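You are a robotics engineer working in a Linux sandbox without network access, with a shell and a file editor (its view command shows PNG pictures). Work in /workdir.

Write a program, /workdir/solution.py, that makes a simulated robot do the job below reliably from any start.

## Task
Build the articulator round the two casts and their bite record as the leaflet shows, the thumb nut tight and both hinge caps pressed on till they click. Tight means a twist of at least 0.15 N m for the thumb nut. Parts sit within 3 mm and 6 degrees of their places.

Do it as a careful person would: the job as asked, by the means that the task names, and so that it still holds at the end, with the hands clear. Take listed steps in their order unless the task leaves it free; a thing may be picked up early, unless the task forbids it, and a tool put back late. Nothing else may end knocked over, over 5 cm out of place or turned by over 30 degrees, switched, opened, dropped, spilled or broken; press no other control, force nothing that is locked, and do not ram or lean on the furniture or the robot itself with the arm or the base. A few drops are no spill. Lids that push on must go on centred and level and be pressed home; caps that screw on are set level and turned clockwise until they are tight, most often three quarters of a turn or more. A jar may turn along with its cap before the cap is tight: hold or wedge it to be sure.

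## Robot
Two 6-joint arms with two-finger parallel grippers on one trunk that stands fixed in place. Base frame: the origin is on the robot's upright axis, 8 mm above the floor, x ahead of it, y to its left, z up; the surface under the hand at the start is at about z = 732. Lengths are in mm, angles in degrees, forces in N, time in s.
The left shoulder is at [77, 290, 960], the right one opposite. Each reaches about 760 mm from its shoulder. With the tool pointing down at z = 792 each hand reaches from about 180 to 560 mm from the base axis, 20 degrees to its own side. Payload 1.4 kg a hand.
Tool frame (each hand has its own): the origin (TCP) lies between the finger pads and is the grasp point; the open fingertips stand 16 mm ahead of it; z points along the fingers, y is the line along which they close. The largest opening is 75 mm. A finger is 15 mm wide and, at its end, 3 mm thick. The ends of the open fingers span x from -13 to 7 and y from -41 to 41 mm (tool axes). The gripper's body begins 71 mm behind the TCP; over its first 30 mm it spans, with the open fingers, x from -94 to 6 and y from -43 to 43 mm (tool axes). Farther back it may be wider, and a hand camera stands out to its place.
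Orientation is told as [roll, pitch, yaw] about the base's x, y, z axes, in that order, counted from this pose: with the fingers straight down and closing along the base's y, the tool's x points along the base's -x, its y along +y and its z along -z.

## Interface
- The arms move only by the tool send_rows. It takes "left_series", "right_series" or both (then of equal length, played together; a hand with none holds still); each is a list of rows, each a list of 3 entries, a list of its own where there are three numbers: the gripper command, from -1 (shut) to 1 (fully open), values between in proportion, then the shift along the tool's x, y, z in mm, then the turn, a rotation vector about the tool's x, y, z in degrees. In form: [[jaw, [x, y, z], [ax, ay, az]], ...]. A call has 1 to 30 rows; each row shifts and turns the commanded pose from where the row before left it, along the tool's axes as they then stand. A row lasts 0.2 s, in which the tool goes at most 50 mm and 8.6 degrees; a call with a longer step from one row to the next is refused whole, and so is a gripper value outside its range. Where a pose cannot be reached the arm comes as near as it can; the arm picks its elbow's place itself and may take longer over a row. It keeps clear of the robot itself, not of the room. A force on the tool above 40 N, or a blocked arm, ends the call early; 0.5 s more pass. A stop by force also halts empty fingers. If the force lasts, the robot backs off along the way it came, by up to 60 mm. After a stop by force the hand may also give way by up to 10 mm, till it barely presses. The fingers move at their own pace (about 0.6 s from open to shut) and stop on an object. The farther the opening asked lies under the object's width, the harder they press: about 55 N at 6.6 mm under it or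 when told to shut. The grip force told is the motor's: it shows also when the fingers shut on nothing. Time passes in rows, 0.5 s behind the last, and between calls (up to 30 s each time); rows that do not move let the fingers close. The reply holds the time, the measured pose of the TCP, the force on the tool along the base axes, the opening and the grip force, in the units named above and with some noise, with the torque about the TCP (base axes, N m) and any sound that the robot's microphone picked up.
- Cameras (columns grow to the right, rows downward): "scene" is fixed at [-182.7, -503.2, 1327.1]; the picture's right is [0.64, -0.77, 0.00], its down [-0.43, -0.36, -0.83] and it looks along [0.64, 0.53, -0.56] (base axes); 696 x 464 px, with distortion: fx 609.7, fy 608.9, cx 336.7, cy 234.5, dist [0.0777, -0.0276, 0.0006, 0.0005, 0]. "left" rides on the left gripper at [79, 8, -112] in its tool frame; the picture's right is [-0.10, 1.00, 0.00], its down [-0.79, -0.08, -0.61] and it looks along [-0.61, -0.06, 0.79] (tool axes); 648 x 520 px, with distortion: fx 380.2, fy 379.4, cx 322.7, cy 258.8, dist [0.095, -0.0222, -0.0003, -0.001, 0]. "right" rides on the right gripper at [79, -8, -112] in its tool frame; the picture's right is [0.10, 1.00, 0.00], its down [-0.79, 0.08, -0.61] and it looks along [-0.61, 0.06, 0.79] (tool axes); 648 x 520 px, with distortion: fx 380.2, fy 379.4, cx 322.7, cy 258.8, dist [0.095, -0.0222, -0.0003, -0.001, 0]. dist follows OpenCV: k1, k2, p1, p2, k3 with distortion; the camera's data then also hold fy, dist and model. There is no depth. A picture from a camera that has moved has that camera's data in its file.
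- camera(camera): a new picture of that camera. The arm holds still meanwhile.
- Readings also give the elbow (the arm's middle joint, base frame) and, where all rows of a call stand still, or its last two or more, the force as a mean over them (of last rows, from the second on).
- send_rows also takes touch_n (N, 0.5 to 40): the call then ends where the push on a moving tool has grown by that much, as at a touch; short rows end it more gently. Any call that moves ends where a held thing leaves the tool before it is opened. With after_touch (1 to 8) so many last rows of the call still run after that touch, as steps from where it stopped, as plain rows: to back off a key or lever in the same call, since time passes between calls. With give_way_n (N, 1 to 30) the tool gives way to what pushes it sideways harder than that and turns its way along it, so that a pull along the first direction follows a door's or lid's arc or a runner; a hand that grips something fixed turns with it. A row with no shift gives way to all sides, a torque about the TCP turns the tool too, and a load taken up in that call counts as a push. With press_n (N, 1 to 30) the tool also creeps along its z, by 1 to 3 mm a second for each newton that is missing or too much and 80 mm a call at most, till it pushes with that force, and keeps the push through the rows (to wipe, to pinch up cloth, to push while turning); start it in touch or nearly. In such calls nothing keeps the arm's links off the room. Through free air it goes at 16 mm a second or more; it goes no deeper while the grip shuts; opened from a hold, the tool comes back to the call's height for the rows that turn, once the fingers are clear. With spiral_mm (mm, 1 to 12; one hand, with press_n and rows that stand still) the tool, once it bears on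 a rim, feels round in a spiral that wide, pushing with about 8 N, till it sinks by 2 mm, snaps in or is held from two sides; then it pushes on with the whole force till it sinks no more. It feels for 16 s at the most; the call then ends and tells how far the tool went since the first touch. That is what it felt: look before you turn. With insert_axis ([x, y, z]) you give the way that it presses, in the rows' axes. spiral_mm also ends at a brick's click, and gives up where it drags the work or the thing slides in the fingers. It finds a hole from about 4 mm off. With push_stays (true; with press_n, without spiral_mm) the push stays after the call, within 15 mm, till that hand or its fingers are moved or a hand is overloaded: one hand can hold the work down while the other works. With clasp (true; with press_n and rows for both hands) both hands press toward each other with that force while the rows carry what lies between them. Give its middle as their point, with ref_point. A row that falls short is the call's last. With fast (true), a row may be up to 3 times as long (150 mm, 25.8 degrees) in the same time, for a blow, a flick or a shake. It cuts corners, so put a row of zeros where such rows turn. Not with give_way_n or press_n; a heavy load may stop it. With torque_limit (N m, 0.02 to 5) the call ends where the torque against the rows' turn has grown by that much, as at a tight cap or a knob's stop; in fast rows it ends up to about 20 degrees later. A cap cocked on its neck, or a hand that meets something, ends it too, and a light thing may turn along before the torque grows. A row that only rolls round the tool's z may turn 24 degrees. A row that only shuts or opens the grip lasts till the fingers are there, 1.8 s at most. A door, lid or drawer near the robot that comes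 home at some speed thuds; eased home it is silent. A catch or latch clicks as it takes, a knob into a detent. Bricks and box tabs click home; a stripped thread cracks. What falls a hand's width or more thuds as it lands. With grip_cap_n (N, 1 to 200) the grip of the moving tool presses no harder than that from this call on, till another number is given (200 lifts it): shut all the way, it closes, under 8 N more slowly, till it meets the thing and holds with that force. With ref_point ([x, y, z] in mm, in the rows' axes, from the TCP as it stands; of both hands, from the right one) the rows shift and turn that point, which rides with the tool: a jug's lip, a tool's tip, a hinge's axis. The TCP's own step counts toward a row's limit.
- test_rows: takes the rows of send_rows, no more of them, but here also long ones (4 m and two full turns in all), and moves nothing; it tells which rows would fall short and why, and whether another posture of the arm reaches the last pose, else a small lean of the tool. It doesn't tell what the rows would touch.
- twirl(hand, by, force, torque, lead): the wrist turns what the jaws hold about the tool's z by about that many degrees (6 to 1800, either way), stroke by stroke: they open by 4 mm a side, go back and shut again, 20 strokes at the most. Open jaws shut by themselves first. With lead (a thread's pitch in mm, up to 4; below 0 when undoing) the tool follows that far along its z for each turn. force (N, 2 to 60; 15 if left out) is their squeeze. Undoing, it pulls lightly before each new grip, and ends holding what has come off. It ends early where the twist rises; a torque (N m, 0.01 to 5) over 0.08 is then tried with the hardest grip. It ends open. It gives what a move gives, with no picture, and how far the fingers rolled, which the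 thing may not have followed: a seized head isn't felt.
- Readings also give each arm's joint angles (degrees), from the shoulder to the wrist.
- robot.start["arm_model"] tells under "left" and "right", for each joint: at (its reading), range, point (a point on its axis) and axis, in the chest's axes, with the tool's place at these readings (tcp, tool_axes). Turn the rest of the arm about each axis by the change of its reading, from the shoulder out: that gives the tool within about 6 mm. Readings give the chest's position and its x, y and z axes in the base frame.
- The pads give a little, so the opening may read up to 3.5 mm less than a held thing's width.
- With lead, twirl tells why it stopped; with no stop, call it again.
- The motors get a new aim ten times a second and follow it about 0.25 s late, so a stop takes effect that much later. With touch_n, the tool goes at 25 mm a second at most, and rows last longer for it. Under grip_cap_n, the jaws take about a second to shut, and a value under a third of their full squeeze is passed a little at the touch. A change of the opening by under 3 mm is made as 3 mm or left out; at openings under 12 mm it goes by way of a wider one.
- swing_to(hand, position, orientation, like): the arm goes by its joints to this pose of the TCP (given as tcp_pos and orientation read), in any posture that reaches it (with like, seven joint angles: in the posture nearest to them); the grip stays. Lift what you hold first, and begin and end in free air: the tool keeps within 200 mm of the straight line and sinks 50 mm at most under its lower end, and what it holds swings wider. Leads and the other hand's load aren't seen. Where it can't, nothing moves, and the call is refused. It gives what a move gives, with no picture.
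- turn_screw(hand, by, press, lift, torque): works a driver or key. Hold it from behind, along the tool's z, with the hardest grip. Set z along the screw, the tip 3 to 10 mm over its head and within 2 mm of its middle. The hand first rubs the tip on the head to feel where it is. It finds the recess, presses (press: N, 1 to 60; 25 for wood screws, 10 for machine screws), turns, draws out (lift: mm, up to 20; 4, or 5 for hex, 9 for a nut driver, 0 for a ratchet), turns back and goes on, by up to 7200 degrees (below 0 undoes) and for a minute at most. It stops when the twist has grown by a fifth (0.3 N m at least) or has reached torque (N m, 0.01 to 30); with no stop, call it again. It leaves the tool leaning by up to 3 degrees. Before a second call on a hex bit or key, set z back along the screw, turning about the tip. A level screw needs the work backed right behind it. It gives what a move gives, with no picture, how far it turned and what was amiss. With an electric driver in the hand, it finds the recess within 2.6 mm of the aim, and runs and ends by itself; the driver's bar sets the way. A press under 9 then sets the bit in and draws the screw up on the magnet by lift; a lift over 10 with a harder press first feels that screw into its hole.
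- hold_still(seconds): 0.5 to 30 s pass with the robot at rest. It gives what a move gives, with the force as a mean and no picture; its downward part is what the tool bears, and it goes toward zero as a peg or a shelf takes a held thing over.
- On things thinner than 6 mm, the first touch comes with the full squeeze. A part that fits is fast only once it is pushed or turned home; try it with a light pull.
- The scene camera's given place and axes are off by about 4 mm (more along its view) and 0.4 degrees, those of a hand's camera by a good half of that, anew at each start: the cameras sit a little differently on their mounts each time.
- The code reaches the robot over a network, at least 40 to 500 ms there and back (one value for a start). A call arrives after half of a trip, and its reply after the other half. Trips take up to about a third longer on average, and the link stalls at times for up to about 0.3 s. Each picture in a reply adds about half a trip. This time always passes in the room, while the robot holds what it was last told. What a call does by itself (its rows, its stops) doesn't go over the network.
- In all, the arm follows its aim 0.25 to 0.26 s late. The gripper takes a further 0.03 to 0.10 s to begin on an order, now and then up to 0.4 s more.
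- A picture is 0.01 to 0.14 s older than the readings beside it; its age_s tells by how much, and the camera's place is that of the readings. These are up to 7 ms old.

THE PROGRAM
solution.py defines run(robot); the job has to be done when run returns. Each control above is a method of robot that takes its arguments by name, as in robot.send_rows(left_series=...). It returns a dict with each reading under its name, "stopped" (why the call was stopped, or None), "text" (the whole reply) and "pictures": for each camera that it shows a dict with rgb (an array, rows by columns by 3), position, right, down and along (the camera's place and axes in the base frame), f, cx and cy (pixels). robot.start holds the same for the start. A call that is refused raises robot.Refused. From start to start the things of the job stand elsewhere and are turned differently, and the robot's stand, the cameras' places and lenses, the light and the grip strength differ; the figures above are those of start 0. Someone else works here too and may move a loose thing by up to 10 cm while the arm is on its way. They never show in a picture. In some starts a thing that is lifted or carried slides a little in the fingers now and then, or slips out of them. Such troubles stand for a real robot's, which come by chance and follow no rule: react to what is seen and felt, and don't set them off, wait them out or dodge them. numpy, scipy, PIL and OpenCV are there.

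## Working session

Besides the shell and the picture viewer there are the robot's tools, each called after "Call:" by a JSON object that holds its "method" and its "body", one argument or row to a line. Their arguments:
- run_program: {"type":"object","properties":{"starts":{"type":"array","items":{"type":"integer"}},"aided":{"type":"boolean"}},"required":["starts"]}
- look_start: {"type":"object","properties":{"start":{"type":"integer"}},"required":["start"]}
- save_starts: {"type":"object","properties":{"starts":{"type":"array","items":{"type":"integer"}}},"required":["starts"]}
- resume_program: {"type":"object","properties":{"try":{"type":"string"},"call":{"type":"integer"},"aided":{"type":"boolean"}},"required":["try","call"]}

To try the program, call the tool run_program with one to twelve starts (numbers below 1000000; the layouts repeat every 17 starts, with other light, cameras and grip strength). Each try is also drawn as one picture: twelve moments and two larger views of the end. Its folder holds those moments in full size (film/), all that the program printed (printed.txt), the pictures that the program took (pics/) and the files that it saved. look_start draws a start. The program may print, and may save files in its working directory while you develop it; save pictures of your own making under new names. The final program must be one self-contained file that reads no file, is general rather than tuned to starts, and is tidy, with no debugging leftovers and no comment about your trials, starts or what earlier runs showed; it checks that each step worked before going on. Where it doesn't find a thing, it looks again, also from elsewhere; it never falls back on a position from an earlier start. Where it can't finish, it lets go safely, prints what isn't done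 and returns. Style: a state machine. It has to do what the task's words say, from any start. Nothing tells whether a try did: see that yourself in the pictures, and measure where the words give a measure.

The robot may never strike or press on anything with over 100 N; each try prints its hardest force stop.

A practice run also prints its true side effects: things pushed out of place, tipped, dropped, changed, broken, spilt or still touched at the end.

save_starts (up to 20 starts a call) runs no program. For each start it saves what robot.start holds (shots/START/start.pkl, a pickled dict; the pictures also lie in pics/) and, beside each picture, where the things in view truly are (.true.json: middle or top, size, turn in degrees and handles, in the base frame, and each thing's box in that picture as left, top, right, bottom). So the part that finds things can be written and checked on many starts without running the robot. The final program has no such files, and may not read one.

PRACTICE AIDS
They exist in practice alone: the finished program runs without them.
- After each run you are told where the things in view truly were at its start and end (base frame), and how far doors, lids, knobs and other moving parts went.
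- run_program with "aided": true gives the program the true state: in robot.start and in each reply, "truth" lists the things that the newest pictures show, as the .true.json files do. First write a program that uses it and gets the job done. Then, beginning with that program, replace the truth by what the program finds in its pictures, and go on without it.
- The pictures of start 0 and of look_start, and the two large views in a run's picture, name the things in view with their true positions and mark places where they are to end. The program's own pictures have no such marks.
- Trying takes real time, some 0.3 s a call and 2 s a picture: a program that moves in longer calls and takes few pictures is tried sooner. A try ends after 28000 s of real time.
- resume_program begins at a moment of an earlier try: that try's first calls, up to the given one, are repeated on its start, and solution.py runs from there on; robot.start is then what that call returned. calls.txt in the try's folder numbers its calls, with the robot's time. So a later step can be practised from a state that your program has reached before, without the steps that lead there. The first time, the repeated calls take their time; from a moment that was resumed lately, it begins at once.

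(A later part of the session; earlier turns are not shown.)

```bash
cd /workdir && cat src/j_job.py
```

```text
# ---------------------------------------------------------------------------
# The job: each state does one thing, checks it, and names the state to follow
# ---------------------------------------------------------------------------

VIEWPOINTS = ((330, 90, 1005, 0, 15), (380, 60, 1010, 0, 28), (290, 80, 990, 0, 0), (290, 300, 990, 0, 0),
              (370, 290, 1030, 0, 27), (400, 370, 1030, 20, 20))
NEAR, FAR = (150, 210), (270, 220, 170)             # mm between the fingers and what the camera looks at
PECKS = [(0, 0), (0, 0)] + [radius * rot("z", angle)[:2, 0] for radius, angle in
                            zip((0.9,) * 4 + (1.5,) * 4, (0, 180, 90, 270, 45, 225, 135, 315))]
DIP = np.array([0, 0.45, 0, 0, 0, 0])
WITH_PLAY = (LOWER_CAST, RECORD, UPPER_CAST, ARM, NUT, CAP)
WELL_SEATED, JUST_SEATED = (2.2, 4.0), (3.0, 6.0)   # mm and degrees
MOST_SETBACKS, MOST_VISITS = 10, 60
MOST_TURNS, MOST_RETIGHTENINGS = 10, 3
BEARING_DOWN, DRAWING = 8.0, 4.0                    # N
BINDING, TIGHT = 0.17, 0.42                         # N m as read, of which about 0.1 is the joints' friction


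class Job:
    def __init__(self, robot):
        self.robot, self.world = robot, World(robot)
        self.hand = self.world.left
        self.part = self.move = self.touch = self.stroke = None
        self.retightenings = 0
        self.visits, self.setbacks, self.silent_presses = (collections.Counter() for _ in range(3))

    def run(self):
        state = self.prepare
        while state:
            self.visits[state.__name__, self.part] += 1
            if self.visits[state.__name__, self.part] > MOST_VISITS:
                state = self.finish
            try:
                self.listen()
                state = state()
            except (Setback, self.robot.Refused) as trouble:
                print(f"{state.__name__}, {self.part.name if self.part else 'bench'}: {trouble}")
                self.setbacks[self.part] += 1
                if state in (self.approach, self.grip, self.insert):
                    self.part.mishaps[self.move.hand, self.move.grip, self.move.tilt] += 1.5
                state = self.recover if self.setbacks[self.part] <= MOST_SETBACKS + 3 else self.finish

    # What is at hand

    @property
    def due(self):
        return next((part for part in self.world.parts if not part.done), None)

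    @property
    def held(self):
        return self.part if self.part and self.part.parent is self.hand.tool else None

    @property
    def emptied(self):
        return self.held and self.hand.gap < self.move.grip.width / 3

    @property
    def target(self):
        if self.move.stopover:
            return self.move.stopover[0].placed @ self.move.stopover[1]
        return self.world.seat_of(self.part)

    @property
    def mouth(self):
        return self.mouth_of(self.move.stopover[0] if self.move.stopover else self.world.frame)

    @property
    def lead(self):
        return apply(self.part.rest, self.part.kind.lead)

    @property
    def height(self):
        return self.height_over(self.target)

    @property
    def skew(self):
        """How far the upper cast is turned against the arm."""
        return wrap(yaw_of(self.world.named["upper cast"].placed) - yaw_of(self.world.named["arm"].placed))

    @property
    def askew(self):
        return abs(self.skew) > 2.8 and self.retightenings < MOST_RETIGHTENINGS

    def mouth_of(self, holder):
        return {self.world.bench: 0, self.world.stand: 25}.get(holder, self.part.kind.mouth)

    def height_over(self, place):
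        return apply(self.part.placed - place, self.part.kind.lead)[2]

    def holding_at(self, height, aside=(0, 0)):
        return shifted(self.target, (*aside, height)) @ inverse(self.part.rest)

    def listen(self):
        """A cap clicks as it goes home, and pops as it comes off."""
        caps = [part for part in self.world.parts if part.kind is CAP]
        while self.hand.sounds:
            clicked = self.hand.sounds.pop(0) != "pop"
            if self.part in caps:
                self.part.fastened = clicked
            elif not clicked:
                for cap in caps:
                    cap.fastened = False

    def accept(self):
        part = self.part
        limits = WELL_SEATED if self.setbacks[part] < 2 else JUST_SEATED
        part.set_on = part.parent is self.world.frame and (part.fastened or part.sits(self.world.seat_of(part), limits))
        return part.set_on

    # Movements

    def travel(self, hand, joints):
        hand.synchronise()
        if np.abs(joints - hand.joints).max() > 1:
            held = self.held if hand is self.hand else None
            for leg in Room(self.world, hand, [held]).way(joints, held):
                hand.follow(leg)

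    def go_to(self, tool):
        self.travel(self.hand, self.hand.joints_for(tool))

    def take_over(self, hand, opening):
        self.travel(hand.other, PARKED)
        self.hand = hand
        if hand.opening != opening:
            hand.set_jaws(opening)

    def rise(self, by):
        self.hand.follow(self.hand.line(self.hand.joints, Room(self.world, self.hand).above(self.hand.tool.placed, by, 0), 6))

    def watch(self, complaint):
        """Complains unless the part shows where it should be, or something stands in front of it."""
        sight = self.world.look(self.hand)
        if self.part not in sight.confirmed + sight.screened or self.emptied:
            raise Setback(complaint)

    def look_round(self, point, distances=NEAR):
        for hand in (self.hand, self.hand.other):
            for tool in Room(self.world, hand).vantages(point, distances):
                self.take_over(hand, WIDE_OPEN)
                self.go_to(tool)
                yield self.world.look(hand)

    def touch_down(self):
        """Sets the shut fingers' tips on the part; gives the point of them that bears."""
        def tips(above):
            return touching(touch.attitude, self.part.middle + touch.spot + above * UP)

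        touch, hand, tip = self.touch, self.touch.hand, fingertip(self.touch.attitude)
        self.take_over(hand, HALF_OPEN)
        self.go_to(tips(16))
        self.watch("it is not under the fingers")
        hand.set_jaws(0, 30)
        hand.settle(tips(5), tip, slack=1.5)
        for above in (1, -1.5):
            hand.creep(tips(above), tip, free=False)
        return tip

    def lift_off(self):
        self.hand.relax()
        self.rise(20)
        self.hand.set_jaws(HALF_OPEN)

    def take_hold(self):
        """From now on the part rides with the tool; the fingers have squared and centred it."""
        part, move, tool = self.part, self.move, self.hand.tool
        missed = to_twist(inverse(tool.placed @ pose(PAD)) @ part.placed @ move.pick @ pose(PAD))
        rest = pose(PAD) @ from_twist(missed * [1, 0, 1, 0, 1, 0]) @ pose(-PAD) @ inverse(move.place)
        move.origin = part.parent, part.rest @ move.pick @ inverse(move.place)
        part.attach(tool, rest, in_fingers(rest, spread([0.6, 0.4, 0.5], [0.7, 1.5, 0.8])))

    def give_up_hold(self):
        parent = self.move.stopover[0] if self.move.stopover else self.world.frame
        self.part.attach(parent, inverse(parent.placed) @ self.part.placed, spread([0.6, 0.6, 1.0], 1.2))

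    def align(self, gate, aside):
        """Poises the part so that a dip of the shoulder alone takes it through the height gate."""
        def poised():
            return hand.tool_at(hand.joints_for(self.holding_at(gate, aside)) - DIP)

        hand = self.hand
        for _ in range(3):
            off = hand.missing(poised(), self.lead)
            hand.settle(poised(), self.lead, 1 if norm(off[:3]) < 6 else 3)
            if norm(off[:3]) < 6 and norm(off[3:]) < np.radians(2):
                return
            self.watch("it is not seen in the fingers")

    def lower(self, gate, aside):
        """Goes down in steps, the smallest where the part may meet something, and pushes only where it stops."""
        push, goal = 0.0, gate - 1
        while push < 6 and self.height > -4 and not self.part.fastened:
            before = self.height
            self.hand.creep(self.holding_at(goal, aside), self.lead, push, free=False)
            self.listen()
            push = push + 2.5 if before - self.height < 1 else 0
            goal = self.height - (5 if self.part.kind.proud + 2 < self.height < self.mouth - 4 else 2.5)
        self.hand.relax()
        self.world.jostle()

    def centre(self, watched, yaw=0.0):
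        """Eases what the fingers hold, till the watched part is in the middle of its play."""
        for clear in (1, 1.2, 2, 2.5, 3):
            shift, turn, _ = watched.misfit(self.world.place_of(watched) @ upright(0, 0, 0, yaw))
            if norm(shift[:2]) < 1.1 and abs(turn) < min(2, 100 / watched.shape.radius):
                return
            lift = np.clip(clear - shift[2], 0, 2)
            back = pose(watched.middle - shift * [1, 1, 0] + lift * UP, rot("z", -turn)) @ pose(-watched.middle)
            self.hand.creep(back @ self.hand.tool.placed, PAD, free=False)
            self.world.jostle(0.3)
            self.world.look(self.hand)

    # States: finding and fetching

    def prepare(self):
        for hand in self.world.hands:
            self.travel(hand, PARKED)
            for opening in (WIDE_OPEN / 2, WIDE_OPEN):
                hand.set_jaws(opening)
                self.world.study_fingers(hand)
        return self.survey

    def survey(self):
        swing = (0, -15, 15, -28)[self.visits["search", self.world.frame]]
        for hand in self.world.hands:
            self.take_over(hand, WIDE_OPEN)
            side = SIDE[hand.name]
            for x, y, z, yaw, tilt in VIEWPOINTS:
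                self.go_to(pose((x, side * y, z), rot("z", side * (yaw + swing)) @ rot("y", -tilt) @ DOWNWARD))
                self.world.look(hand)
        return self.choose

    def choose(self):
        """A part that is missing is sought at once, and again when its turn has come."""
        world = self.world
        missing = (thing for thing in (world.frame, *world.parts) if not thing.found)
        self.part = next((thing for thing in missing if thing is world.frame or not self.visits["search", thing]), self.due)
        if self.part is None:
            return self.inspect
        if not self.part.found:
            return self.search
        if not self.part.set_on:
            return self.look_ahead
        return self.reach_nut if self.part.kind is NUT else self.press

    def look_ahead(self):
        """A loose part that the growing articulator would wall in is put aside beforehand."""
        world = self.world
        for i, part in enumerate(world.parts):
            if part.found and part.parent is world.bench and part is not self.part:
                later = Planner(world, part, to_come=world.parts[:i])
                if cheapest(later.picks) > 12:
                    picks = Planner(world, part).picks
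                    self.move = cheapest(picks) < cheapest(later.picks) - 6 and later.next_move(picks)
                    if self.move:
                        self.part = part
                        return self.approach
        return self.plan

    def plan(self):
        self.move = Planner(self.world, self.part).next_move()
        return self.approach if self.move else self.make_room

    def make_room(self):
        """No grasp serves: the part is drawn to where one does, or else a part that is in the way is put aside."""
        world, part = self.world, self.part
        self.touch = Planner(world, part).drag()
        if self.touch:
            return self.draw
        loose = [other for other in world.parts if other.found and not other.set_on and other is not part]
        nearest = sorted(loose, key=lambda other: norm(other.middle - part.middle))[:3]
        for others in (others for count in (1, 2, 3) for others in itertools.combinations(nearest, count)):
            without = Planner(world, part, others)
            if without.picks or without.drag():
                planner = Planner(world, others[0])
                self.move = planner.picks and planner.next_move(planner.picks)
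                if self.move:
                    self.part = others[0]
                    return self.approach
        raise Setback("no grasp takes it to its seat")

    def draw(self):
        part, tip = self.part, self.touch_down()
        hand, start = self.hand, self.hand.tool.placed
        hand.lean([hand.joints], DRAWING, tip)
        hand.follow(hand.line(hand.joints, hand.joints_for(shifted(hand.tool.placed, self.touch.shift)), 4), DRAWING, tip, False)
        drawn = shifted(part.placed, apply(hand.tool.placed - start, tip) * [1, 1, 0])
        part.rest = inverse(part.parent.placed) @ drawn
        part.unsettle()
        self.lift_off()
        self.watch("it did not follow the fingers")
        return self.choose

    def approach(self):
        part, move = self.part, self.move
        self.take_over(move.hand, move.grip.opening)
        planned = part.placed
        self.go_to(shifted(planned @ move.pick, hover(part.shape, planned, planned @ move.pick) * UP))
        self.watch("it is no longer there")
        change = to_twist(inverse(planned @ move.pick) @ part.placed @ move.pick)
        return self.choose if norm(change[:3]) > 6 or norm(change[3:]) > np.radians(8) else self.grip

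    def grip(self):
        part, move, hand = self.part, self.move, self.hand
        clear = hover(part.shape, part.placed, part.placed @ move.pick)
        hand.settle(shifted(part.placed @ move.pick, (clear - 2) * UP), slack=4)
        hand.glide(shifted(part.placed @ move.pick, 5 * UP), 6)
        self.watch("it is not between the fingers")
        if norm(hand.missing(part.placed @ move.pick, PAD)[[0, 1, 5]] * [1, 1, 30]) > 12:
            raise Setback("it has moved")
        hand.settle(part.placed @ move.pick, slack=1.2)
        if norm(hand.missing(part.placed @ move.pick, PAD)[:3]) > 4:
            raise Setback("the fingers do not get round it")
        hand.set_jaws(0, part.kind.squeeze)
        if not -5 < hand.gap - move.grip.width < 4:
            raise Setback(f"the fingers closed to {hand.gap} mm")
        self.take_hold()
        return self.lift

    def lift(self):
        holder, rest = self.move.origin
        self.rise(np.clip(self.mouth_of(holder) + 25 - self.height_over(holder.placed @ rest), 10, 120))
        self.watch("it did not come up with the fingers")
        return self.carry if self.height_over(holder.placed @ rest) > self.mouth_of(holder) + 12 else self.lift

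    def carry(self):
        part, move = self.part, self.move
        slide = to_twist(pose(-PAD) @ part.rest @ move.place @ pose(PAD))
        if norm(slide * [1, 1, 1, 40, 40, 40]) > 5:
            if Room(self.world, self.hand, [part]).cost(self.holding_at(0), self.mouth + 15, move.grip.opening) > 14:
                return self.turn_back
        return self.bring

    def turn_back(self):
        """The part is put down to be gripped anew."""
        self.move.stopover = Planner(self.world, self.part).resting_place(self.move)
        return self.bring

    def bring(self):
        self.go_to(self.holding_at(self.mouth + 15))
        self.watch("it is not seen in the fingers")
        if not (self.world.frame.found or self.move.stopover):
            raise Setback("the frame is not where it was")
        off = self.hand.missing(self.holding_at(self.mouth + 15), self.lead)
        return self.insert if norm(off * [1, 1, 1, 80, 80, 80]) < 12 else self.carry

    # States: fitting

    def insert(self):
        gate = self.mouth
        for aside in PECKS:
            self.align(gate, aside)
            self.lower(gate, aside)
            self.watch("it is not seen in the fingers")
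            if self.height < self.part.kind.proud:
                return self.release if self.move.stopover or self.part.fastened else self.true_up
            gate = min(self.height, self.mouth)
        raise Setback("it does not go in")

    def true_up(self):
        if self.part.kind in WITH_PLAY:
            self.centre(self.part)
        return self.release

    def release(self):
        self.give_up_hold()
        self.hand.set_jaws(self.move.grip.opening)
        self.rise(hover(self.part.shape, self.part.placed, self.hand.tool.placed))
        return self.verify

    def verify(self):
        part = self.part
        self.world.jostle(0.5)
        if part in self.world.look(self.hand).confirmed and (self.move.stopover or self.accept()):
            return self.choose
        self.world.belief.loosen(part, part.possible(PLAY), 1.0)
        if not sum(part in sight.confirmed for sight in itertools.islice(self.look_round(part.middle), 2)):
            raise Setback("it is not where it was put")
        if not (self.move.stopover or self.accept()):
            raise Setback("it does not sit right")
        return self.choose

    # States: fastening

    def reach_nut(self):
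        self.stroke = stroke = Planner(self.world, self.part).stroke()
        self.take_over(stroke.hand, stroke.opening)
        self.go_to(stroke.tool(self.part.middle + 24 * UP, stroke.halfway))
        self.watch("it is not on the stud")
        self.hand.glide(stroke.tool(self.part.middle + 4 * UP, stroke.halfway))
        return self.grip_nut

    def grip_nut(self):
        nut, hand, stroke = self.part, self.hand, self.stroke
        yaw = stroke.halfway if nut.fastened else stroke.first - 2 * STROKE_STEP
        hand.follow(stroke.arc(nut.middle + 2 * UP, yaw))
        self.world.jostle()
        self.world.belief.loosen(nut, spread([0, 0, 0.6], 0), 1.0)
        self.watch("it is not on the stud")
        hand.settle(stroke.tool(nut.middle + 1.0 * UP, yaw), slack=2)
        hand.set_jaws(0, nut.kind.squeeze / (2 if nut.fastened else 1))
        if not -4 < hand.gap - nut.kind.grips[0].width < 4:
            raise Setback(f"the fingers closed to {hand.gap} mm")
        if not nut.fastened:
            return self.straighten_cast
        return self.slacken if self.askew else self.centre_arm

    def straighten_cast(self):
        """As long as nothing bears down on it, the upper cast turns along with the nut."""
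        stroke = self.stroke
        middle = stroke.middle
        for lift in (1, 2, 3):
            self.world.jostle(0.5)
            self.world.look(self.hand)
            if -0.5 < self.skew < 3:
                break
            self.hand.follow(stroke.arc(middle + lift * UP, stroke.yaw + 1.3 * (1.5 - self.skew)), free=False)
        return self.tighten

    def tighten(self):
        """Turns on step by step, reading the twist, till the stroke ends or the nut stands against the full twist."""
        nut, hand, stroke = self.part, self.hand, self.stroke
        path = np.array([hand.joints] + stroke.drawn_arc(self.world.place_of(nut)))
        ways = np.tanh((path[np.minimum(np.arange(len(path)) + 8, len(path) - 1)] - np.roll(path, 1, 0)) / 0.02)
        at, twist, wary, firm = 0, 0.0, 0, 0
        hand.lean([hand.joints], BEARING_DOWN)
        while at < len(path) - 1 and not nut.fastened:
            steps = (8, 16, 24) if not wary else (4,) if twist < TIGHT else (1,)
            stops = np.unique(np.minimum(at + np.array(steps), len(path) - 1))
            hand.squeeze = 60 if wary else nut.kind.squeeze
            hand.lean(path[stops] + hand.friction * ways[stops], BEARING_DOWN, twist=max(twist - 0.1, 0))
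            at, twist = stops[-1], hand.reading("torque")[2]
            wary = 4 if twist > BINDING else max(wary - 1, 0)
            firm = firm + (3 if twist > TIGHT else 1) if twist > TIGHT - 0.07 else 0
            nut.fastened = firm >= 6
        hand.relax()
        return self.centre_arm if nut.fastened else self.open_nut

    def open_nut(self):
        self.hand.set_jaws(self.stroke.opening)
        self.stroke.turned += max(self.stroke.first - self.stroke.yaw, 90)
        if self.stroke.turned > MOST_TURNS * 360 and not self.part.fastened:
            self.part.set_on = False
            raise Setback("it does not get tight")
        return self.grip_nut

    def slacken(self):
        """Undoes the nut just enough for the upper cast to come free of the arm."""
        stroke = self.stroke
        self.part.fastened = False
        self.retightenings += 1
        self.hand.squeeze = 60
        self.hand.follow(stroke.arc(stroke.middle + 0.5 * UP, stroke.yaw + 36), free=False)
        self.world.jostle()
        return self.straighten_cast

    def centre_arm(self):
        """The tight nut is a handle for the arm and the upper cast."""
        self.world.jostle(0.5)
        self.world.look(self.hand)
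        if self.askew:
            return self.open_nut
        self.centre(self.world.named["arm"], -self.skew / 6)
        self.hand.relax()
        self.hand.set_jaws(self.stroke.opening)
        self.rise(24)
        self.world.jostle()
        self.watch("it is not on the stud")
        return self.choose

    def press(self):
        """Presses the cap with the shut fingers' tips, harder and harder till it clicks."""
        self.touch = min(Planner(self.world, self.part).touches(np.zeros(3)), key=lambda touch: touch.cost, default=None)
        if not self.touch:
            raise Setback("neither hand gets at it")
        tip = self.touch_down()
        for force in range(6, 36, 4):
            self.hand.lean([self.hand.joints], force, tip)
            self.listen()
            if self.part.fastened:
                break
        self.lift_off()
        return self.check_cap

    def check_cap(self):
        """A cap that gives no click when pressed again, but stands no higher than its seat, has clicked unheard."""
        cap = self.part
        self.world.jostle(0.5)
        self.world.belief.loosen(cap, spread([0, 0, 1.5], 0), 1.0)
        self.watch("it is not on its post")
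        self.silent_presses[cap] += not cap.fastened
        if not cap.fastened and self.silent_presses[cap] % 2 == 0:
            cap.fastened = cap.set_on = cap.misfit(self.world.seat_of(cap))[0][2] < 1.3
        if not cap.fastened:
            raise Setback("it did not click")
        return self.choose

    def inspect(self):
        world = self.world
        world.jostle()
        for _ in self.look_round(apply(world.frame.placed, (9, 0, 70))):
            pass
        hung_on_arm = [part for part in world.parts if part.kind in (UPPER_CAST, ARM, NUT, CAP, PIN)]
        if self.visits["inspect", None] > 3 or all(part.sits(world.place_of(part), WELL_SEATED) for part in hung_on_arm):
            return self.finish
        self.part = world.named["thumb nut"]
        return self.reach_nut

    # States: setbacks and the end

    def recover(self):
        part, hand, world = self.part, self.hand, self.world
        hand.synchronise()
        if self.held and not self.emptied:
            self.rise(np.clip(self.mouth + 15 - self.height, 10, 100))
            world.belief.loosen(part, part.possible(SLID), 1.0)
            world.look(hand)
            return self.carry if self.setbacks[part] % 2 and world.frame.found else self.turn_back
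        if self.held:
            part.attach(world.bench, inverse(world.bench.placed) @ part.placed, ANYWHERE)
            part.found, part.fallen = False, True
        if hand.opening == 0:
            hand.set_jaws(hand.gap + SPARE_OPENING)
        self.rise(30)
        return self.look_again if self.setbacks[part] <= MOST_SETBACKS else self.finish

    def look_again(self):
        sought = self.part
        if sought and sought.found:
            sought.unsettle()
            if not any(sought in sight.confirmed for sight in self.look_round(sought.middle)):
                sought.found = sought.set_on = sought.fastened = False
        return self.choose

    def search(self):
        """Looks round where the thing last was, and from there on all over the bench."""
        world, sought = self.world, self.part
        if world.site is None:
            return self.prepare if self.visits["search", sought] < 4 else self.finish
        last = np.r_[(sought if sought.parent else world.frame).middle[:2], world.bench.placed[2, 3]]
        spots = apply(world.site, list(itertools.product((-110, 60, 230), range(-420, 421, 168), [0])))
        for spot in (last, *spots[np.argsort(norm(spots - last))]):
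            sights = list(itertools.takewhile(lambda _: not sought.found, self.look_round(spot, FAR)))
            if sought.found or (sought.parent and sought is not world.frame and world.locate(sought, sights)):
                return self.choose
        print(f"the {sought.name} is nowhere to be seen")
        return self.choose if self.visits["search", sought] < 3 else self.finish

    def finish(self):
        for hand in (self.hand, self.hand.other):
            try:
                if hand.opening == 0:
                    hand.set_jaws(hand.gap + SPARE_OPENING)
                self.travel(hand, PARKED)
            except (Setback, self.robot.Refused) as trouble:
                print(f"the {hand.name} hand is not clear: {trouble}")
        for part in self.world.parts:
            if not part.set_on:
                print(f"not done: the {part.name} is not fitted")
            elif not part.done:
                print(f"not done: the {part.name} is not fastened")
            elif not part.sits(self.world.place_of(part), JUST_SEATED):
                print(f"not done: the {part.name} sits off its place")


def run(robot):
    Job(robot).run()
```

```bash
cd /workdir && cat src/i_planner.py
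```

```text
# ---------------------------------------------------------------------------
# Choosing grasps and ways that are within reach and clear of everything
# ---------------------------------------------------------------------------

TILTS = [quarter + tilt for quarter in (-180, -90, 0, 90) for tilt in (0, 12, 24, 36, 44, 49, 54, 66, 78)]
CARRY_HEIGHT = 75.0
STOPOVER_COST = 4.0
STROKE_STEP = 8.0
PARKED = np.array([-20.0, -13.0, 108.0, 60.0, 90.0, 0.0])


def block(*spans):
    return halfspaces(list(itertools.product(*spans)))


TRUNK = [block((-200, 168), (-470, 470), (820, 905)), block((-200, 50), (-50, 50), (0, 1800))]
BENCH = block((-200, 1500), (-1500, 1500), (-100, 0))
SURROUNDINGS = [block((-400, 500), (-1200, -495), (-100, 185)), block((50, 500), (-1200, -570), (0, 420)),
                block((345, 600), (-1200, 1200), (0, 1200)), block((-200, 500), (462, 1200), (0, 70))]
WRIST_BALLS = np.array([(x, y, -88, 20) for x in (-78, -55, -32, -10) for y in (-34, -11, 11, 34)]
                       + [(-44, 0, z, 38) for z in (-120, -145, -170)]
                       + [(x, 0, -132 + 0.2 * x, 12) for x in (5, 25, 45, 62)] + [(84, 0, -119, 23)], float)


@functools.lru_cache(maxsize=None)
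def gripper_balls(gap):
    """Rows of centre and radius that fill the fingers, the wrist and the camera."""
    balls, sections = [], np.array(FINGER_SECTIONS[::-1], float)
    for z in (14, 9, 3, -4, -12, -21, -32, -45, -60):
        back, inner, outer = (np.interp(z, sections[:, 0], column) for column in sections.T[1:])
        radius = (outer - inner) / 2
        for x in np.linspace(back + radius, 6.2 - radius, int((6.2 - back) / (5 + radius)) + 2):
            balls += [(x, side * (gap / 2 + inner + radius), z, radius) for side in (1, -1)]
    return np.vstack([balls, WRIST_BALLS])


def arm_balls(hand, joints, tool_balls):
    points = chain(hand.name, joints)[0]
    links = np.vstack([np.linspace(points[2], points[3], 7), points[3:5].mean(0)])
    return (np.vstack([apply(hand.tool_at(joints), tool_balls[:, :3]), links]),
            np.r_[tool_balls[:, 3], np.full(len(links), 45.0)])


class Room:
    """All that one arm has to keep clear of: the things but for those left out, and the parts to come at their places."""

    def __init__(self, world, hand, left_out=(), to_come=()):
        self.hand, self.bench = hand, world.bench.placed[2, 3]
        self.things = [planes for part in to_come for planes in screens_of(part.shape, world.place_of(part))]
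        for thing in world.things:
            if thing.found and thing not in left_out:
                margin = [0, 0, 0, 8 * (thing is world.leaflet)]
                self.things += [planes - margin for planes in screens_of(thing.shape, thing.placed)]
        solids = self.things + TRUNK + [BENCH @ inverse(world.bench.placed)]
        if world.site is not None:
            solids += [planes @ inverse(world.site) for planes in SURROUNDINGS]
        self.planes, self.firsts = np.vstack(solids), np.cumsum([0] + [len(planes) for planes in solids[:-1]])
        self.other = arm_balls(hand.other, PARKED, WRIST_BALLS)

    def distances(self, points):
        return np.maximum.reduceat(self.planes[:, :3] @ points.T + self.planes[:, 3:], self.firsts).min(0)

    def clearance(self, joints, tool_balls):
        centres, radii = arm_balls(self.hand, joints, tool_balls)
        between = (cdist(centres, self.other[0]) - self.other[1]).min(1) - 20
        return (np.minimum(self.distances(centres), between) - radii).min()

    def way(self, goal, held=None):
        """Legs of joint angles from here to the goal: up, across and down."""
        hand, balls = self.hand, gripper_balls(round(self.hand.gap))
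        if held:
            balls = np.vstack([balls, np.c_[apply(held.rest, held.shape.skin), np.full(len(held.shape.skin), 2.0)]])
        ends = [hand.tool_at(joints) for joints in (hand.joints, goal)]
        heights = [(apply(end, balls[:, :3])[:, 2] - balls[:, 3]).min() - self.bench for end in ends]
        wanted = [min(self.clearance(hand.joints, balls) - 2, 8), 18, min(self.clearance(goal, balls) - 2, 8)]
        direct = hand.line(hand.joints, goal, 15)
        if len(direct) < 6 and min(self.clearance(joints, balls) for joints in direct) > min(wanted):
            return [direct]
        best = -np.inf, None
        for level, pull in itertools.product(CARRY_HEIGHT + np.arange(0, 160, 25), (0, 60, 130)):
            stops = [hand.joints, *(self.above(end, level - height, pull) for end, height in zip(ends, heights)), goal]
            legs = [hand.line(a, b, pace) for a, b, pace in zip(stops, stops[1:], (15, 22, 15))]
            short = min(min(self.clearance(joints, balls) for joints in leg) - need for leg, need in zip(legs, wanted))
            if short > best[0]:
                best = short, [leg for leg, start in zip(legs, stops) if np.abs(leg[-1] - start).max() > 0.5]
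            if short > 0:
                break
        if best[0] < -8:
            raise Setback("there is no clear way")
        return best[1]

    def above(self, tool, rise, pull):
        joints = self.hand.joints_for(shifted(tool, rot("z", self.bearing(tool[:3, 3])) @ [-pull, 0, max(rise, 0)]))
        return np.clip(joints, JOINT_LOW + 1, JOINT_HIGH - 1)

    def bearing(self, point):
        x, y, _ = point - SHOULDER * [1, SIDE[self.hand.name], 1]
        return np.degrees(np.arctan2(y, x))

    def vantages(self, point, distances):
        """Poses of the tool from which its camera has a good view of the point."""
        for yaw in self.bearing(point) + np.array([-25, 25]):
            for tilt, away in itertools.product((32, 20, 5, -10, 45), distances):
                tool = pose(point, rot("z", yaw) @ rot("y", -tilt) @ DOWNWARD) @ pose((0.35 * away - 36, 0, -away))
                if self.strain(tool, 0) < 3 and self.clearance(self.hand.joints_for(tool), gripper_balls(WIDE_OPEN)) > 20:
                    yield tool
                    break

    def strain(self, tool, rise):
        """How awkward it is for the arm to go straight up and down between the tool's pose and the rise above it."""
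        cost = 0.0
        for lift in (0, rise):
            joints = self.hand.joints_for(shifted(tool, lift * UP))
            if leeway(joints) < 2:
                return np.inf
            cost += (max(0, 10 - leeway(joints)) / 8) ** 2 + (max(0, 60 - joints[2]) / 18) ** 2
            cost += (joints[5] / 130) ** 2 + ((joints[4] - 90) / 50) ** 2
        return cost

    def crowding(self, tool, rise, opening, watched):
        """How near the arm comes to other things there, and whether they hide the watched point."""
        balls = gripper_balls(opening).copy()
        balls[:, 3] += np.clip(0.12 * (9 - balls[:, 2]), 0, 5)
        clear = min(self.clearance(self.hand.joints_for(shifted(tool, lift * UP)), balls) for lift in (4, rise / 2, rise))
        eye = apply(tool, self.hand.camera.rest[:3, 3]) + rise / 2 * UP
        if clear < 0.5:
            return np.inf
        return (max(0, 6 - clear) / 2) ** 2 + 0.7 * hidden(self.things, eye, watched[None])[0]

    def cost(self, tool, rise, opening):
        strain = self.strain(tool, rise)
        return strain if strain == np.inf else strain + self.crowding(tool, rise, opening, apply(tool, PAD))


@dataclass
class Move:
    """One carry of a part; pick and place are the tool's poses in the part's axes."""
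    cost: float
    hand: Hand
    grip: Grip
    tilt: float
    pick: np.ndarray
    place: np.ndarray
    stopover: tuple = None      # what it is put on and where, if that is not yet its seat
    origin: tuple = None        # what it was taken from, and where


@dataclass
class Touch:
    """The shut fingers' tips bear on a spot of the part, counted from its middle, and may draw it along by a shift."""
    cost: float
    hand: Hand
    attitude: np.ndarray
    spot: np.ndarray
    shift: np.ndarray


@dataclass
class Stroke:
    """A grasp of the nut, counted from its middle, that the hand can turn from the yaw first down to the yaw last."""
    hand: Hand
    grasp: np.ndarray
    opening: float
    first: float
    last: float
    turned: float = 0.0

    @property
    def halfway(self):
        return (self.first + self.last) / 2

    @property
    def yaw(self):
        return self.halfway + wrap(yaw_of(self.hand.tool.placed @ inverse(self.grasp)) - self.halfway)

    @property
    def middle(self):
        return (self.hand.tool.placed @ inverse(self.grasp))[:3, 3]

    def tool(self, middle, yaw):
        return pose(middle, rot("z", yaw)) @ self.grasp

    def arc(self, middle, yaw, pace=STROKE_STEP):
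        """Joint angles that turn the hand to a yaw, while it soon gets to the given middle."""
        yaw = min(yaw, self.first + 2)
        shares = np.linspace(0, 1, max(int(abs(yaw - self.yaw) / pace) + 2, 4))[1:]
        soon = np.minimum(shares * max(abs(yaw - self.yaw) / 60, 1), 1)
        return [self.hand.joints_for(self.tool(self.middle + near * (middle - self.middle), self.yaw + share * (yaw - self.yaw)))
                for share, near in zip(shares, soon)]

    def drawn_arc(self, place):
        """The rest of the stroke, degree by degree, drawing the nut toward its place."""
        draw = np.clip(2 * (place[:3, 3] - self.middle), -3, 3) * [1, 1, 0]
        return self.arc(self.middle + draw - 0.5 * UP, self.last, 1.0)


def top_of(shape, at):
    return apply(at, np.vstack(shape.corners))[:, 2].max()


def hover(shape, at, tool):
    """How far above a grasp the tool is clear of the shape."""
    return max(top_of(shape, at) - apply(tool, PAD)[2] + 20, 30)


@functools.lru_cache(maxsize=None)
def grasp_of(grip, tilt):
    """The tool's pose in the part's axes, with the fingers leaning away from the camera by the tilt."""
    cosine, sine = np.cos(np.radians(tilt)), np.sin(np.radians(tilt))
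    above_level = grip.low + 5.5 * abs(cosine) + 6 * abs(sine) - grip.level
    pad = upright(grip.x, 0, grip.level + np.clip(2 * cosine, -1, 1) * above_level, grip.yaw)
    return pad @ pose(rotation=rot("y", -tilt) @ DOWNWARD) @ pose(-PAD)


def slant(tool):
    """The cost of a grasp that is not straight from above, with the fingers side by side."""
    lean, heel = 180 - tilt_of(tool), np.degrees(np.arcsin(min(abs(tool[2, 1]), 1)))
    return (lean / 50) ** 2 + (heel / 15) ** 2 if lean < 60 and heel < 30 else np.inf


def fingertip(attitude):
    """The lowest point of the shut fingers, in the tool's axes."""
    return np.r_[np.tanh(-8 * attitude[2, :2]) * [5.5, 2.8], 15.5]


def touching(attitude, point):
    return pose(point, attitude) @ pose(-fingertip(attitude))


def cheapest(holds):
    return min((cost for cost, _ in holds.values()), default=np.inf)


class Planner:
    def __init__(self, world, part, left_out=(), to_come=()):
        self.world, self.part = world, part
        self.rooms = [Room(world, hand, [part, *left_out], to_come) for hand in world.hands]

    def holds(self, at, mouth=0.0):
        """For each hand, grip and tilt that will do for the part at that pose: the cost and the grasp."""
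        part, table, watched = self.part, {}, apply(at, self.part.shape.middle)
        turns = part.turns(np.degrees(np.arctan2(at[2, 1], at[2, 0])) if part.kind.period == ROUND else 0)
        for grip, tilt in itertools.product(part.kind.grips, TILTS):
            tools = [tool for tool in at @ turns @ grasp_of(grip, tilt) if tool[2, 2] < 0 and slant(tool) < np.inf]
            for room in self.rooms if tools else ():
                rise, key, best = max(hover(part.shape, at, tools[0]), mouth + 15), (room.hand, grip, tilt), np.inf
                strains = [room.strain(tool, rise) + slant(tool) + grip.cost / 2 + part.mishaps[key] for tool in tools]
                for i in np.argsort(strains):
                    if strains[i] >= best:
                        break
                    cost = strains[i] + room.crowding(tools[i], rise, grip.opening, watched)
                    if cost < best:
                        best, table[key] = cost, (cost, inverse(at) @ tools[i])
        return table

    def picks(self):
        return self.holds(self.part.placed)

    def next_move(self, picks=None):
        """The first move of the cheapest way to the seat. Given picks of its own, the part only goes aside."""
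        def best_move(holds, onward):
            moves = [Move(cost + onward[key][0], *key, grasp, *onward[key][1:])
                     for key, (cost, grasp) in holds.items() if key in onward]
            return min(moves, key=lambda move: move.cost, default=None)

        def cheaper(*moves):
            return min(filter(None, moves), key=lambda move: move.cost, default=None)

        to_seat, to_stopover, stops = self.holds(self.world.seat_of(self.part), self.part.kind.mouth), {}, []
        move = None if picks else best_move(self.picks, to_seat)
        picks = picks or self.picks
        for tried, stopovers in enumerate(self.stopovers(self.stances) if picks else ()):
            if move and move.cost < STOPOVER_COST + 2 + 5 * tried:
                break
            stops += [(stop, self.holds(stop[0].placed @ stop[1], 20)) for stop in stopovers]
            for stop, holds in stops * 4:
                wobble = (apply(stop[1], self.part.shape.middle)[2] / 25) ** 2 * (stop[0] is self.world.bench)
                then = cheaper(best_move(holds, to_seat), best_move(holds, to_stopover))
                for key, (cost, grasp) in holds.items() if then else ():
                    cost += STOPOVER_COST + wobble + then.cost
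                    if cost < to_stopover.get(key, [np.inf])[0]:
                        to_stopover[key] = cost, grasp, stop
            move = cheaper(move, best_move(picks, to_stopover))
        return move

    def resting_place(self, move):
        """Where the held part can be put down as it now lies in the fingers: best where it came from."""
        part, room = self.part, self.rooms[self.world.hands.index(move.hand)]
        as_held = [part.shape.lying(part.placed[:3, :3])]
        for parent, rest in itertools.chain([move.origin], *self.stopovers(self.stances), *self.stopovers(as_held)):
            if room.cost(parent.placed @ rest @ inverse(part.rest), 20, move.grip.opening) < 12:
                return parent, rest
        return move.origin

    @property
    def stances(self):
        """A part is put down no farther from upright than it lies; only the pin, which would not stand, is laid down."""
        low, high = (45, 135) if self.part.kind is PIN else (0, tilt_of(self.part.placed) + 25)
        return [stance for stance in self.part.kind.stances if low <= tilt_of(stance) < high]

    def stopovers(self, stances):
        """For one free spot after the other, the ways in which the part can be put down there."""
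        world, part = self.world, self.part
        for other in world.parts:
            if other.kind is part.kind is POST and other is not part and other.parent is not world.frame:
                yield [(world.frame, other.seat)]
        reach = max(norm(apply(stance, part.shape.skin)[:, :2]).max() for stance in stances)
        grid = np.array(list(itertools.product(np.arange(-170 + reach, 150, 20), np.arange(-420, 421, 20), [8])))
        spots = apply(world.site, grid)
        free = outside(self.rooms[0].things, spots) - reach
        far = norm(spots[:, :2] - [400, 0]) + 0.6 * norm(spots - part.middle) - 3 * np.minimum(free, 25 + 50 * (len(stances) > 1))
        far[free < 12] = np.inf
        for _ in range(5):
            if far.min() < np.inf:
                spot = spots[np.argmin(far)]
                far[norm(spots - spot) < 80] = np.inf
                yield [(world.bench, upright(*apply(inverse(world.bench.placed), spot)[:2], 0, yaw) @ stance)
                       for stance in stances for yaw in part.kind.yaws(stance, 30)]

    def drag(self):
        """The easiest way to draw the part to where it can be gripped."""
        part, drags = self.part, []
        skin = apply(part.placed, part.shape.skin)
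        for heading in range(0, 360, 20):
            way = rot("z", heading)[:, 0]
            for length in range(10, 121, 10):
                if outside(self.rooms[0].things, skin + length * way).min() < 1 or not self.world.on_bench(part.middle + 2 * length * way):
                    break
                if length % 40 == 0 and cheapest(self.holds(shifted(part.placed, (length - 10) * way))) < 12:
                    drags += self.touches(length * way)
                    break
        return min(drags, key=lambda drag: drag.cost, default=None)

    def touches(self, shift):
        part = self.part
        spot = (top_of(part.shape, part.placed) - part.middle[2]) * UP - 3 * unit(shift)
        for room, swing, lean, roll in itertools.product(self.rooms, range(-50, 51, 25), (10, 22, 32, 40, 48, 55), range(-90, 91, 30)):
            attitude = rot("z", room.bearing(part.middle) + swing) @ rot("y", -lean) @ rot("z", roll) @ DOWNWARD
            cost = norm(shift) / 20 + (lean / 50) ** 2 + abs(attitude[2, 1])
            for share in (0, 1, 0.5):
                if cost < np.inf:
                    cost += room.cost(touching(attitude, part.middle + spot + share * shift), 16, 0) / 2
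            if cost < np.inf:
                yield Touch(cost, room.hand, attitude, spot, shift)

    def stroke(self):
        """The longest clockwise turn that a hand can give the part where it is."""
        part, best = self.part, (1.0, None)
        grip = part.kind.grips[0]
        for room, tilt in itertools.product(self.rooms, (15, 8, 24, 36)):
            stroke = None
            for yaw in np.arange(176, -180, -STROKE_STEP):
                if stroke is None:
                    grasp, worth = pose(-part.shape.middle) @ grasp_of(grip, tilt), -abs(tilt - 15) / 5
                    stroke = Stroke(room.hand, grasp, grip.opening, yaw, yaw)
                tool = stroke.tool(part.middle, yaw)
                cost = room.strain(tool, 3)
                if cost > 5 or room.crowding(tool, 10, stroke.opening, part.middle) > 6:
                    stroke = None
                    continue
                worth += 1 - cost / 8
                if worth > best[0]:
                    best = worth, replace(stroke, last=yaw)
        if best[1] is None:
            raise Setback("neither hand can turn it")
        return best[1]
```

```bash
cd /workdir && cat src/c_parts.py dev/hunt_test.py dev/x_slip.py; ls runs | tail -40
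```

```text
# ---------------------------------------------------------------------------
# The gripper
# ---------------------------------------------------------------------------

WIDE_OPEN, HALF_OPEN, SPARE_OPENING = 75.0, 42.0, 16.0
PAD = np.array([0.0, 0.0, 10.0])
FINGER_OUTER = np.array([(6.0, 2.8, 14.3), (6.16, 7.53, -12.72), (6.4, 23.14, -50.6)])
FINGER_INNER = np.array([(5.4, 0.03, 14.46), (-5.13, 0.0, 14.52), (-18.7, 0.08, -0.82), (-45.8, 1.96, -30.6)])
FINGER_SECTIONS = ((15, -5.3, 0, 2.8), (-13, -30, 0.5, 7.5), (-55, -69, 2, 25), (-70, -84, 2, 25))


def finger_outlines(gap):
    shape = Shape(1.5)
    for side in (1, -1):
        outer, inner = ((line + [0, gap / 2, 0]) * [1, side, 1] for line in (FINGER_OUTER, FINGER_INNER))
        toward = unit(np.array([79, -side * gap / 2, -100.0]))
        tip = np.array([outer[0] + [0, 0.6 * side, 0.58], inner[0] + [0, -0.6 * side, 0.58]])
        shape.contour(outer, [0, side, 0], toward).contour(tip, UP, toward, 3).contour(inner, [0, -side, 0], toward)
    return shape


@functools.lru_cache(maxsize=None)
def gripper_shape(gap):
    shape = Shape()
    for side in (1, -1):
        for pair in zip(FINGER_SECTIONS, FINGER_SECTIONS[1:]):
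            shape.solid([(x, side * (gap / 2 + y), z) for z, back, *ys in pair for x in (6.2, back) for y in ys])
    return shape.solid(list(itertools.product((-94, 6), (-50, 50), (-100, -67))))


# ---------------------------------------------------------------------------
# The parts. Each has its origin under its middle, x toward the hinge, z up
# ---------------------------------------------------------------------------

CAST = mirrored([(28.5, 29), (-1.5, 29), (-22.5, 19), (-28.5, 0)])
TEETH_OUTSIDE = mirrored([(18, 26.9), (0, 23.2), (-14, 17.7), (-20.7, 8), (-22.3, 0)])
TEETH_INSIDE = mirrored([(17, 15), (0, 11), (-10, 8), (-15, 4), (-17, 0)])


def frame_shape():
    shape = Shape(3).prism(rectangle(47.6, 84, 74), 3.2, 28, 1.9, foot=0.7)
    shape.prism(rectangle(-30, 48.6, 36), 3.2, 18.3, 1.9, foot=0.7)
    shape.prism(rectangle(-84, -29, 20), 3.2, 18.4, 1.9, foot=0.7)
    shape.hole(rectangle(-12.3, 29.3, 16.45), 18.3, 0.3, 1.6).hole(circle(9.7, -63.1), 18.4, 0.3, 1.7)
    for y in (55.1, -55.1):
        shape.hole(rectangle(57.5, 74.1, 6.5, y), 28, 0.3, 1.5)
    return shape


def incisal_table_shape():
    shape = Shape(shade=6.9).prism(circle(15), 7, 22, 1).prism(circle(9), 0, 7, top=0, crease=0.5)
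    return shape.hole(circle(7.9), 22, 0.3).hole(circle(4.9), 22, 0.3, 3.2)


def plate_shape():
    shape = Shape(2, "blue", 7.9).prism(rectangle(-27, 27, 27), 8, 20, 1.7)
    shape.prism(rectangle(-20, 20, 16), 0, 8, 1, top=0, side=0.3, foot=0.3, crease=1)
    return shape.hole(rectangle(-18.7, 18.7, 14.5), 20, 0.3, 1.8)


def with_teeth(shape, roots, tips):
    for a, b, c, d in zip(TEETH_OUTSIDE, TEETH_OUTSIDE[1:], TEETH_INSIDE, TEETH_INSIDE[1:]):
        shape.solid([(*corner, z) for corner in (a, b, c, d) for z in (roots, tips)])
        a, b = np.r_[a, tips], np.r_[b, tips]
        shape.edge(a, b, np.sign(tips - roots) * UP, np.cross(unit(b - a), UP), 2.6, 0, 0.3)
    return shape


def lower_cast_shape():
    shape = Shape(2, "yellow", 7.9).prism(CAST, 8, 23.4, 0.5, crease=0.5)
    return with_teeth(shape.prism(rectangle(-18, 18, 14), 0, 8, top=0, side=0.3, foot=0.3, crease=1), 23.4, 39.1)


def record_shape():
    outline = mirrored([(24, 31.4), (-0.3, 27.1), (-17, 18.2), (-23.9, 7.3)])
    return Shape(2, "purple").prism(outline, 0, 11, 0.1, crease=0.2)


def upper_cast_shape():
    shape = with_teeth(Shape(2, "green", 16).prism(CAST, 16.5, 36, 0.5, crease=0.5), 16.5, 0)
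    shape.prism(circle(2.95, 0.6, n=16), 46, 59.6, foot=0, top=0.3, side=0.3)
    return shape.prism(circle(3, 19.6, n=16), 41.6, 42.6, foot=0, side=0, top=0.2, crease=1)


def post_shape():
    shape = Shape().prism(rectangle(-11, 11, 9), 20, 96, 1.3, crease=0.5, foot=0.5)
    shape.prism(rectangle(-8, 8, 6), 0, 20, 0.5, top=0, side=0.5, foot=0.3)
    angles = np.linspace(-1.05, 1.05, 8)
    for side in (1, -1):
        shape.prism(side * 9 * np.c_[np.cos(angles), np.sin(angles)], 96, 112, foot=0, top=0.3, side=0.6)
    return shape


def arm_shape():
    shape = Shape().prism(rectangle(-75, 60, 13), 0.6, 12, 1.6, foot=0.5, crease=0.5)
    shape.prism(rectangle(59.2, 75, 45), 0, 12, 1.6, foot=0.5, crease=0.5)
    for ends in ((45, 67), (-67, -45)):
        shape.prism(circle(3.8, n=16), *ends, top=0.3, side=0.3, foot=0.3, crease=0, at=pose((67, 0, 6), rot("x", -90)))
    for radius, x in ((3.85, 29), (3.85, 10), (4.5, -61.7)):
        shape.hole(circle(radius, x, n=16), 12, 1.5)
    return shape


def nut_shape():
    return Shape().prism(circle(12.3), 0, 13.3).hole(circle(11.35), 14.4).hole(circle(3.15, n=16), 14.4, 1)


def cap_shape():
    return Shape(2, "red").prism(circle(13.9), 0, 14.9, 0.6, crease=0).hole(circle(9.2), 0, 1, 0.1, -UP)


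def pin_shape():
    shape = Shape().prism(circle(8.9), 94, 114, 0.8, crease=0)
    return shape.prism(circle(4, n=16), 0, 95, top=0, foot=0, side=0.7)


def leaflet_shape():
    board = pose((-96, 0, 2), rot("y", -60))
    shape = Shape(8).prism(rectangle(0, 297, 210), -3.5, 0, crease=0, at=board)
    lines = [[(x, -201, 0), (x, 201, 0)] for x in (7.5, 93, 180, 266.5)]
    lines += [[(7.5, y, 0), (266.5, y, 0)] for y in (-201, -101, 0, 101, 201)]
    for line in lines:
        shape.contour(apply(board, line), [1, 1, 1], board[:3, 2], 0.5)
    return shape.prism(rectangle(-90, 96, 200), 0, 3, top=0, side=0, foot=0)


@dataclass(frozen=True)
class Grip:
    """The fingers close across the part, turned by yaw, at x, on a band round the height level; their tips go down to low."""
    width: float
    level: float
    low: float
    x: float = 0.0
    yaw: float = 0.0
    cost: float = 0.0

    @property
    def opening(self):
        return min(self.width + SPARE_OPENING, WIDE_OPEN)


def both_ways(*grips):
    return tuple(replace(grip, yaw=grip.yaw + turn) for grip in grips for turn in (0, 180))


@dataclass(frozen=True, eq=False)
class Kind:
    shape: Shape
    colour: str = None
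    period: float = 360.0       # the turn after which it looks the same; ROUND for any turn
    grips: tuple = ()
    squeeze: float = 25.0       # N
    mouth: float = 8.0          # how far above its seat it first meets what takes it
    lead: tuple = (0, 0, 0)     # the point of it that goes in first
    proud: float = 3.5          # how far above its seat it may stand when it is let go
    reversible: bool = False    # whether it is the same upside down

    def stances(self):
        """The different ways in which it can lie on the bench, upright first."""
        turns = [rot("z", yaw) @ rot("x", flip) for yaw in np.arange(0, 360, self.period)
                 for flip in ((0, 180) if self.reversible else (0,))]
        downs = [-UP]
        for down in self.shape.footings:
            if cdist([turn @ down for turn in turns], downs).min() > 0.15:
                downs.append(down)
        return [self.shape.lying(rot("y", np.degrees(np.arccos(-z))) @ rot("z", -np.degrees(np.arctan2(y, x))))
                for x, y, z in downs]

    def yaws(self, stance, step):
        return np.arange(0, self.period if abs(stance[2, 2]) > 0.999 else 360, step)


ROUND = 15.0
FRAME = Kind(frame_shape(), "black")
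LEAFLET = Kind(leaflet_shape())
STAND = Kind(Shape(3, "wood").prism(rectangle(-25, 25, 75), 0.2, 30, 1.5), "wood", 180)
INCISAL_TABLE = Kind(incisal_table_shape(), "ivory", ROUND, (Grip(30, 14.5, 10),), mouth=7)
PLATE = Kind(plate_shape(), "blue", 180, (Grip(54, 14, 10.5), Grip(54, 14, 10.5, yaw=90, cost=0.3)))
LOWER_CAST = Kind(lower_cast_shape(), "yellow", 360, both_ways(Grip(58, 16, 11, x=7), Grip(57, 16, 11, yaw=90, cost=1)), 35)
RECORD = Kind(record_shape(), "purple", 360, both_ways(Grip(48, 5.5, 2.2, yaw=90), Grip(59, 5.5, 2.2, x=8, cost=1)),
              15, 3.5, proud=1.8, reversible=True)
UPPER_CAST = Kind(upper_cast_shape(), "green", 360, both_ways(Grip(58, 26, 20, x=7), Grip(57, 26, 20, yaw=90, cost=1)),
                  35, 3.5, proud=1.8)
POST = Kind(post_shape(), None, 180, (Grip(18, 78, 72), Grip(22, 78, 72, yaw=90)), 40, 20, proud=8)
ARM = Kind(arm_shape(), None, 360, both_ways(Grip(26, 6, 2.5, x=19)), 50, 24, (10, 0, 0), 3.2, reversible=True)
NUT = Kind(nut_shape(), "brass", ROUND, (Grip(24, 7, 3),), 35, 12, proud=8.5, reversible=True)
CAP = Kind(cap_shape(), "red", ROUND, (Grip(27, 7.5, 3.5),), 30, 8, proud=4.2)
PIN = Kind(pin_shape(), None, ROUND, (Grip(18, 104, 97),), 35, 88, proud=5)

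# The leaflet's steps: each part's name and kind, its seat on the frame, and what it goes onto.
STEPS = (
    ("incisal table", INCISAL_TABLE, (-63, 0, 10.3), "frame"),
    ("mounting plate", PLATE, (8.8, 0, 10), "frame"),
    ("lower cast", LOWER_CAST, (8.5, 0, 22), "mounting plate"),
    ("bite record", RECORD, (7, 0, 58.5), "lower cast"),
    ("upper cast", UPPER_CAST, (8.5, 0, 65.5), "bite record"),
    ("left post", POST, (66, 55, 8), "frame"),
    ("right post", POST, (66, -55, 8), "frame"),
    ("arm", ARM, (-1, 0, 102), "upper cast"),
    ("thumb nut", NUT, (9, 0, 114), "upper cast"),
    ("left cap", CAP, (66, 55, 115.3), "left post"),
    ("right cap", CAP, (66, -55, 115.3), "right post"),
    ("incisal pin", PIN, (-63, 0, 26), "arm"),
)
IN_STAND = {"left post": (0, 50, 10), "right post": (0, -50, 10), "incisal pin": (0, 0, 5)}


"""hunt_test.py runs... [only=name]: Hunt.find on the search snapshots"""
from drops import *
from loc_test import draw
import snap
only=[a[5:] for a in sys.argv if a.startswith('only=')]
for d in [a for a in sys.argv[1:] if '=' not in a]:
    done=set()
    for f in sorted(glob.glob(f'/workdir/{d}/s*_search.pkl')):
        p=load(f).part
        if p.name in done or only and not any(o in p.name for o in only): continue
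        done.add(p.name);S=[];T=[]
        for j,s,truth,n in sights(f,4):
            p=j.part;p.fallen=True;s.fits={};s.learned={};snap._study(s);S.append(s);T+=truth
        w=j.world;t0=time.time();H=Hunt(w,p,S);at=H.find();name='%s_%s'%(d[5:8]+d[14:],p.name[0]+p.name.split()[-1][:4])
        off=np.median([x['centre']-q.middle for x in T for q in w.things if q.found and q.name.split()[-1]==x['name'].split()[-1] and norm(x['centre']-q.middle)<35] or [np.zeros(3)],0)
        mid=p.middle if at is None else apply(at,p.shape.middle)
        t=min([x for x in T if x['name']==TRUE[p.name] and not any(q.found and norm(q.middle+off-x['centre'])<14 for q in w.parts)],key=lambda x:norm(x['centre']-off-mid),default=None)
        if at is not None: ev=H.judge(at)[0]
        if not t: print(name,'no truth',at is not None);continue
        good=at is not None and norm(mid+off-t['centre'])<16 and abs(wrap(tilt_of(at)-t['tilt'],360))*(abs(180-tilt_of(at)-t['tilt'])>6 or not p.kind.reversible)<6
        print(name,'OK' if good else 'BAD','t%d'%t['tilt'],*(((mid+off-t['centre']).round(),'t%.0f ev%.0f'%(tilt_of(at),ev),' '.join('%d/%d'%(100*a,100*b) for a,b in H.info[1]),'%.0f'%H.info[2]) if at is not None else ()),'%.0fs'%(time.time()-t0),flush=True)
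        p.found=at is not None;draw(S,p,at if p.found else pose(t['centre']-off-p.shape.middle),name)
# test harness: lets parts slip out on the way (first carry of the chosen parts)
import random
SLIP_P = {}
SLIP_ALL = 0.6
_travel = Job.travel
def travel(self, hand, joints):
    part = self.held if hand is self.hand else None
    if part and not hasattr(part, 'slipped'):
        rng = random.Random(int(self.world.frame.middle[0] * 1000) + len(part.name)); part.slipped = rng.random() < SLIP_P.get(part.name.split()[-1], SLIP_ALL)
        if part.slipped:
            hand.synchronise(); path = np.vstack(Room(self.world, hand, [part]).way(joints, part)); path = path[:rng.randint(1, len(path))]
            if len(path) > 6: hand.follow(path[:-5])
            rows = [r for q in list(path[-5:]) + [path[-1]] * 2 for r in hand.rows_to(q + hand.load)]
            for r in rows[-4:]: r[0] = 2 * min(hand.gap + 6, 75) / 75 - 1
            hand.take(self.robot.send_rows(**{hand.name + '_series': rows})); hand.set_jaws(0)
            print('DROP', part.name, (part.middle - self.world.frame.middle).round())
            raise Setback('slip')
    _travel(self, hand, joints)
Job.travel = travel
016_start0
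017_start0
018_start0
019_start0
020_start0
021_start10
021_start11
021_start6
021_start7
021_start8
021_start9
022_start8
023_start8
024_start13
024_start14
024_start15
024_start16
025_start1
025_start12
025_start13
025_start14
025_start15
025_start2
025_start3
025_start4
025_start5
026_start1
026_start13
026_start16
026_start2
027_start1
028_start20
028_start24
028_start26
028_start28
029_start18
029_start21
029_start23
029_start27
029_start29
```

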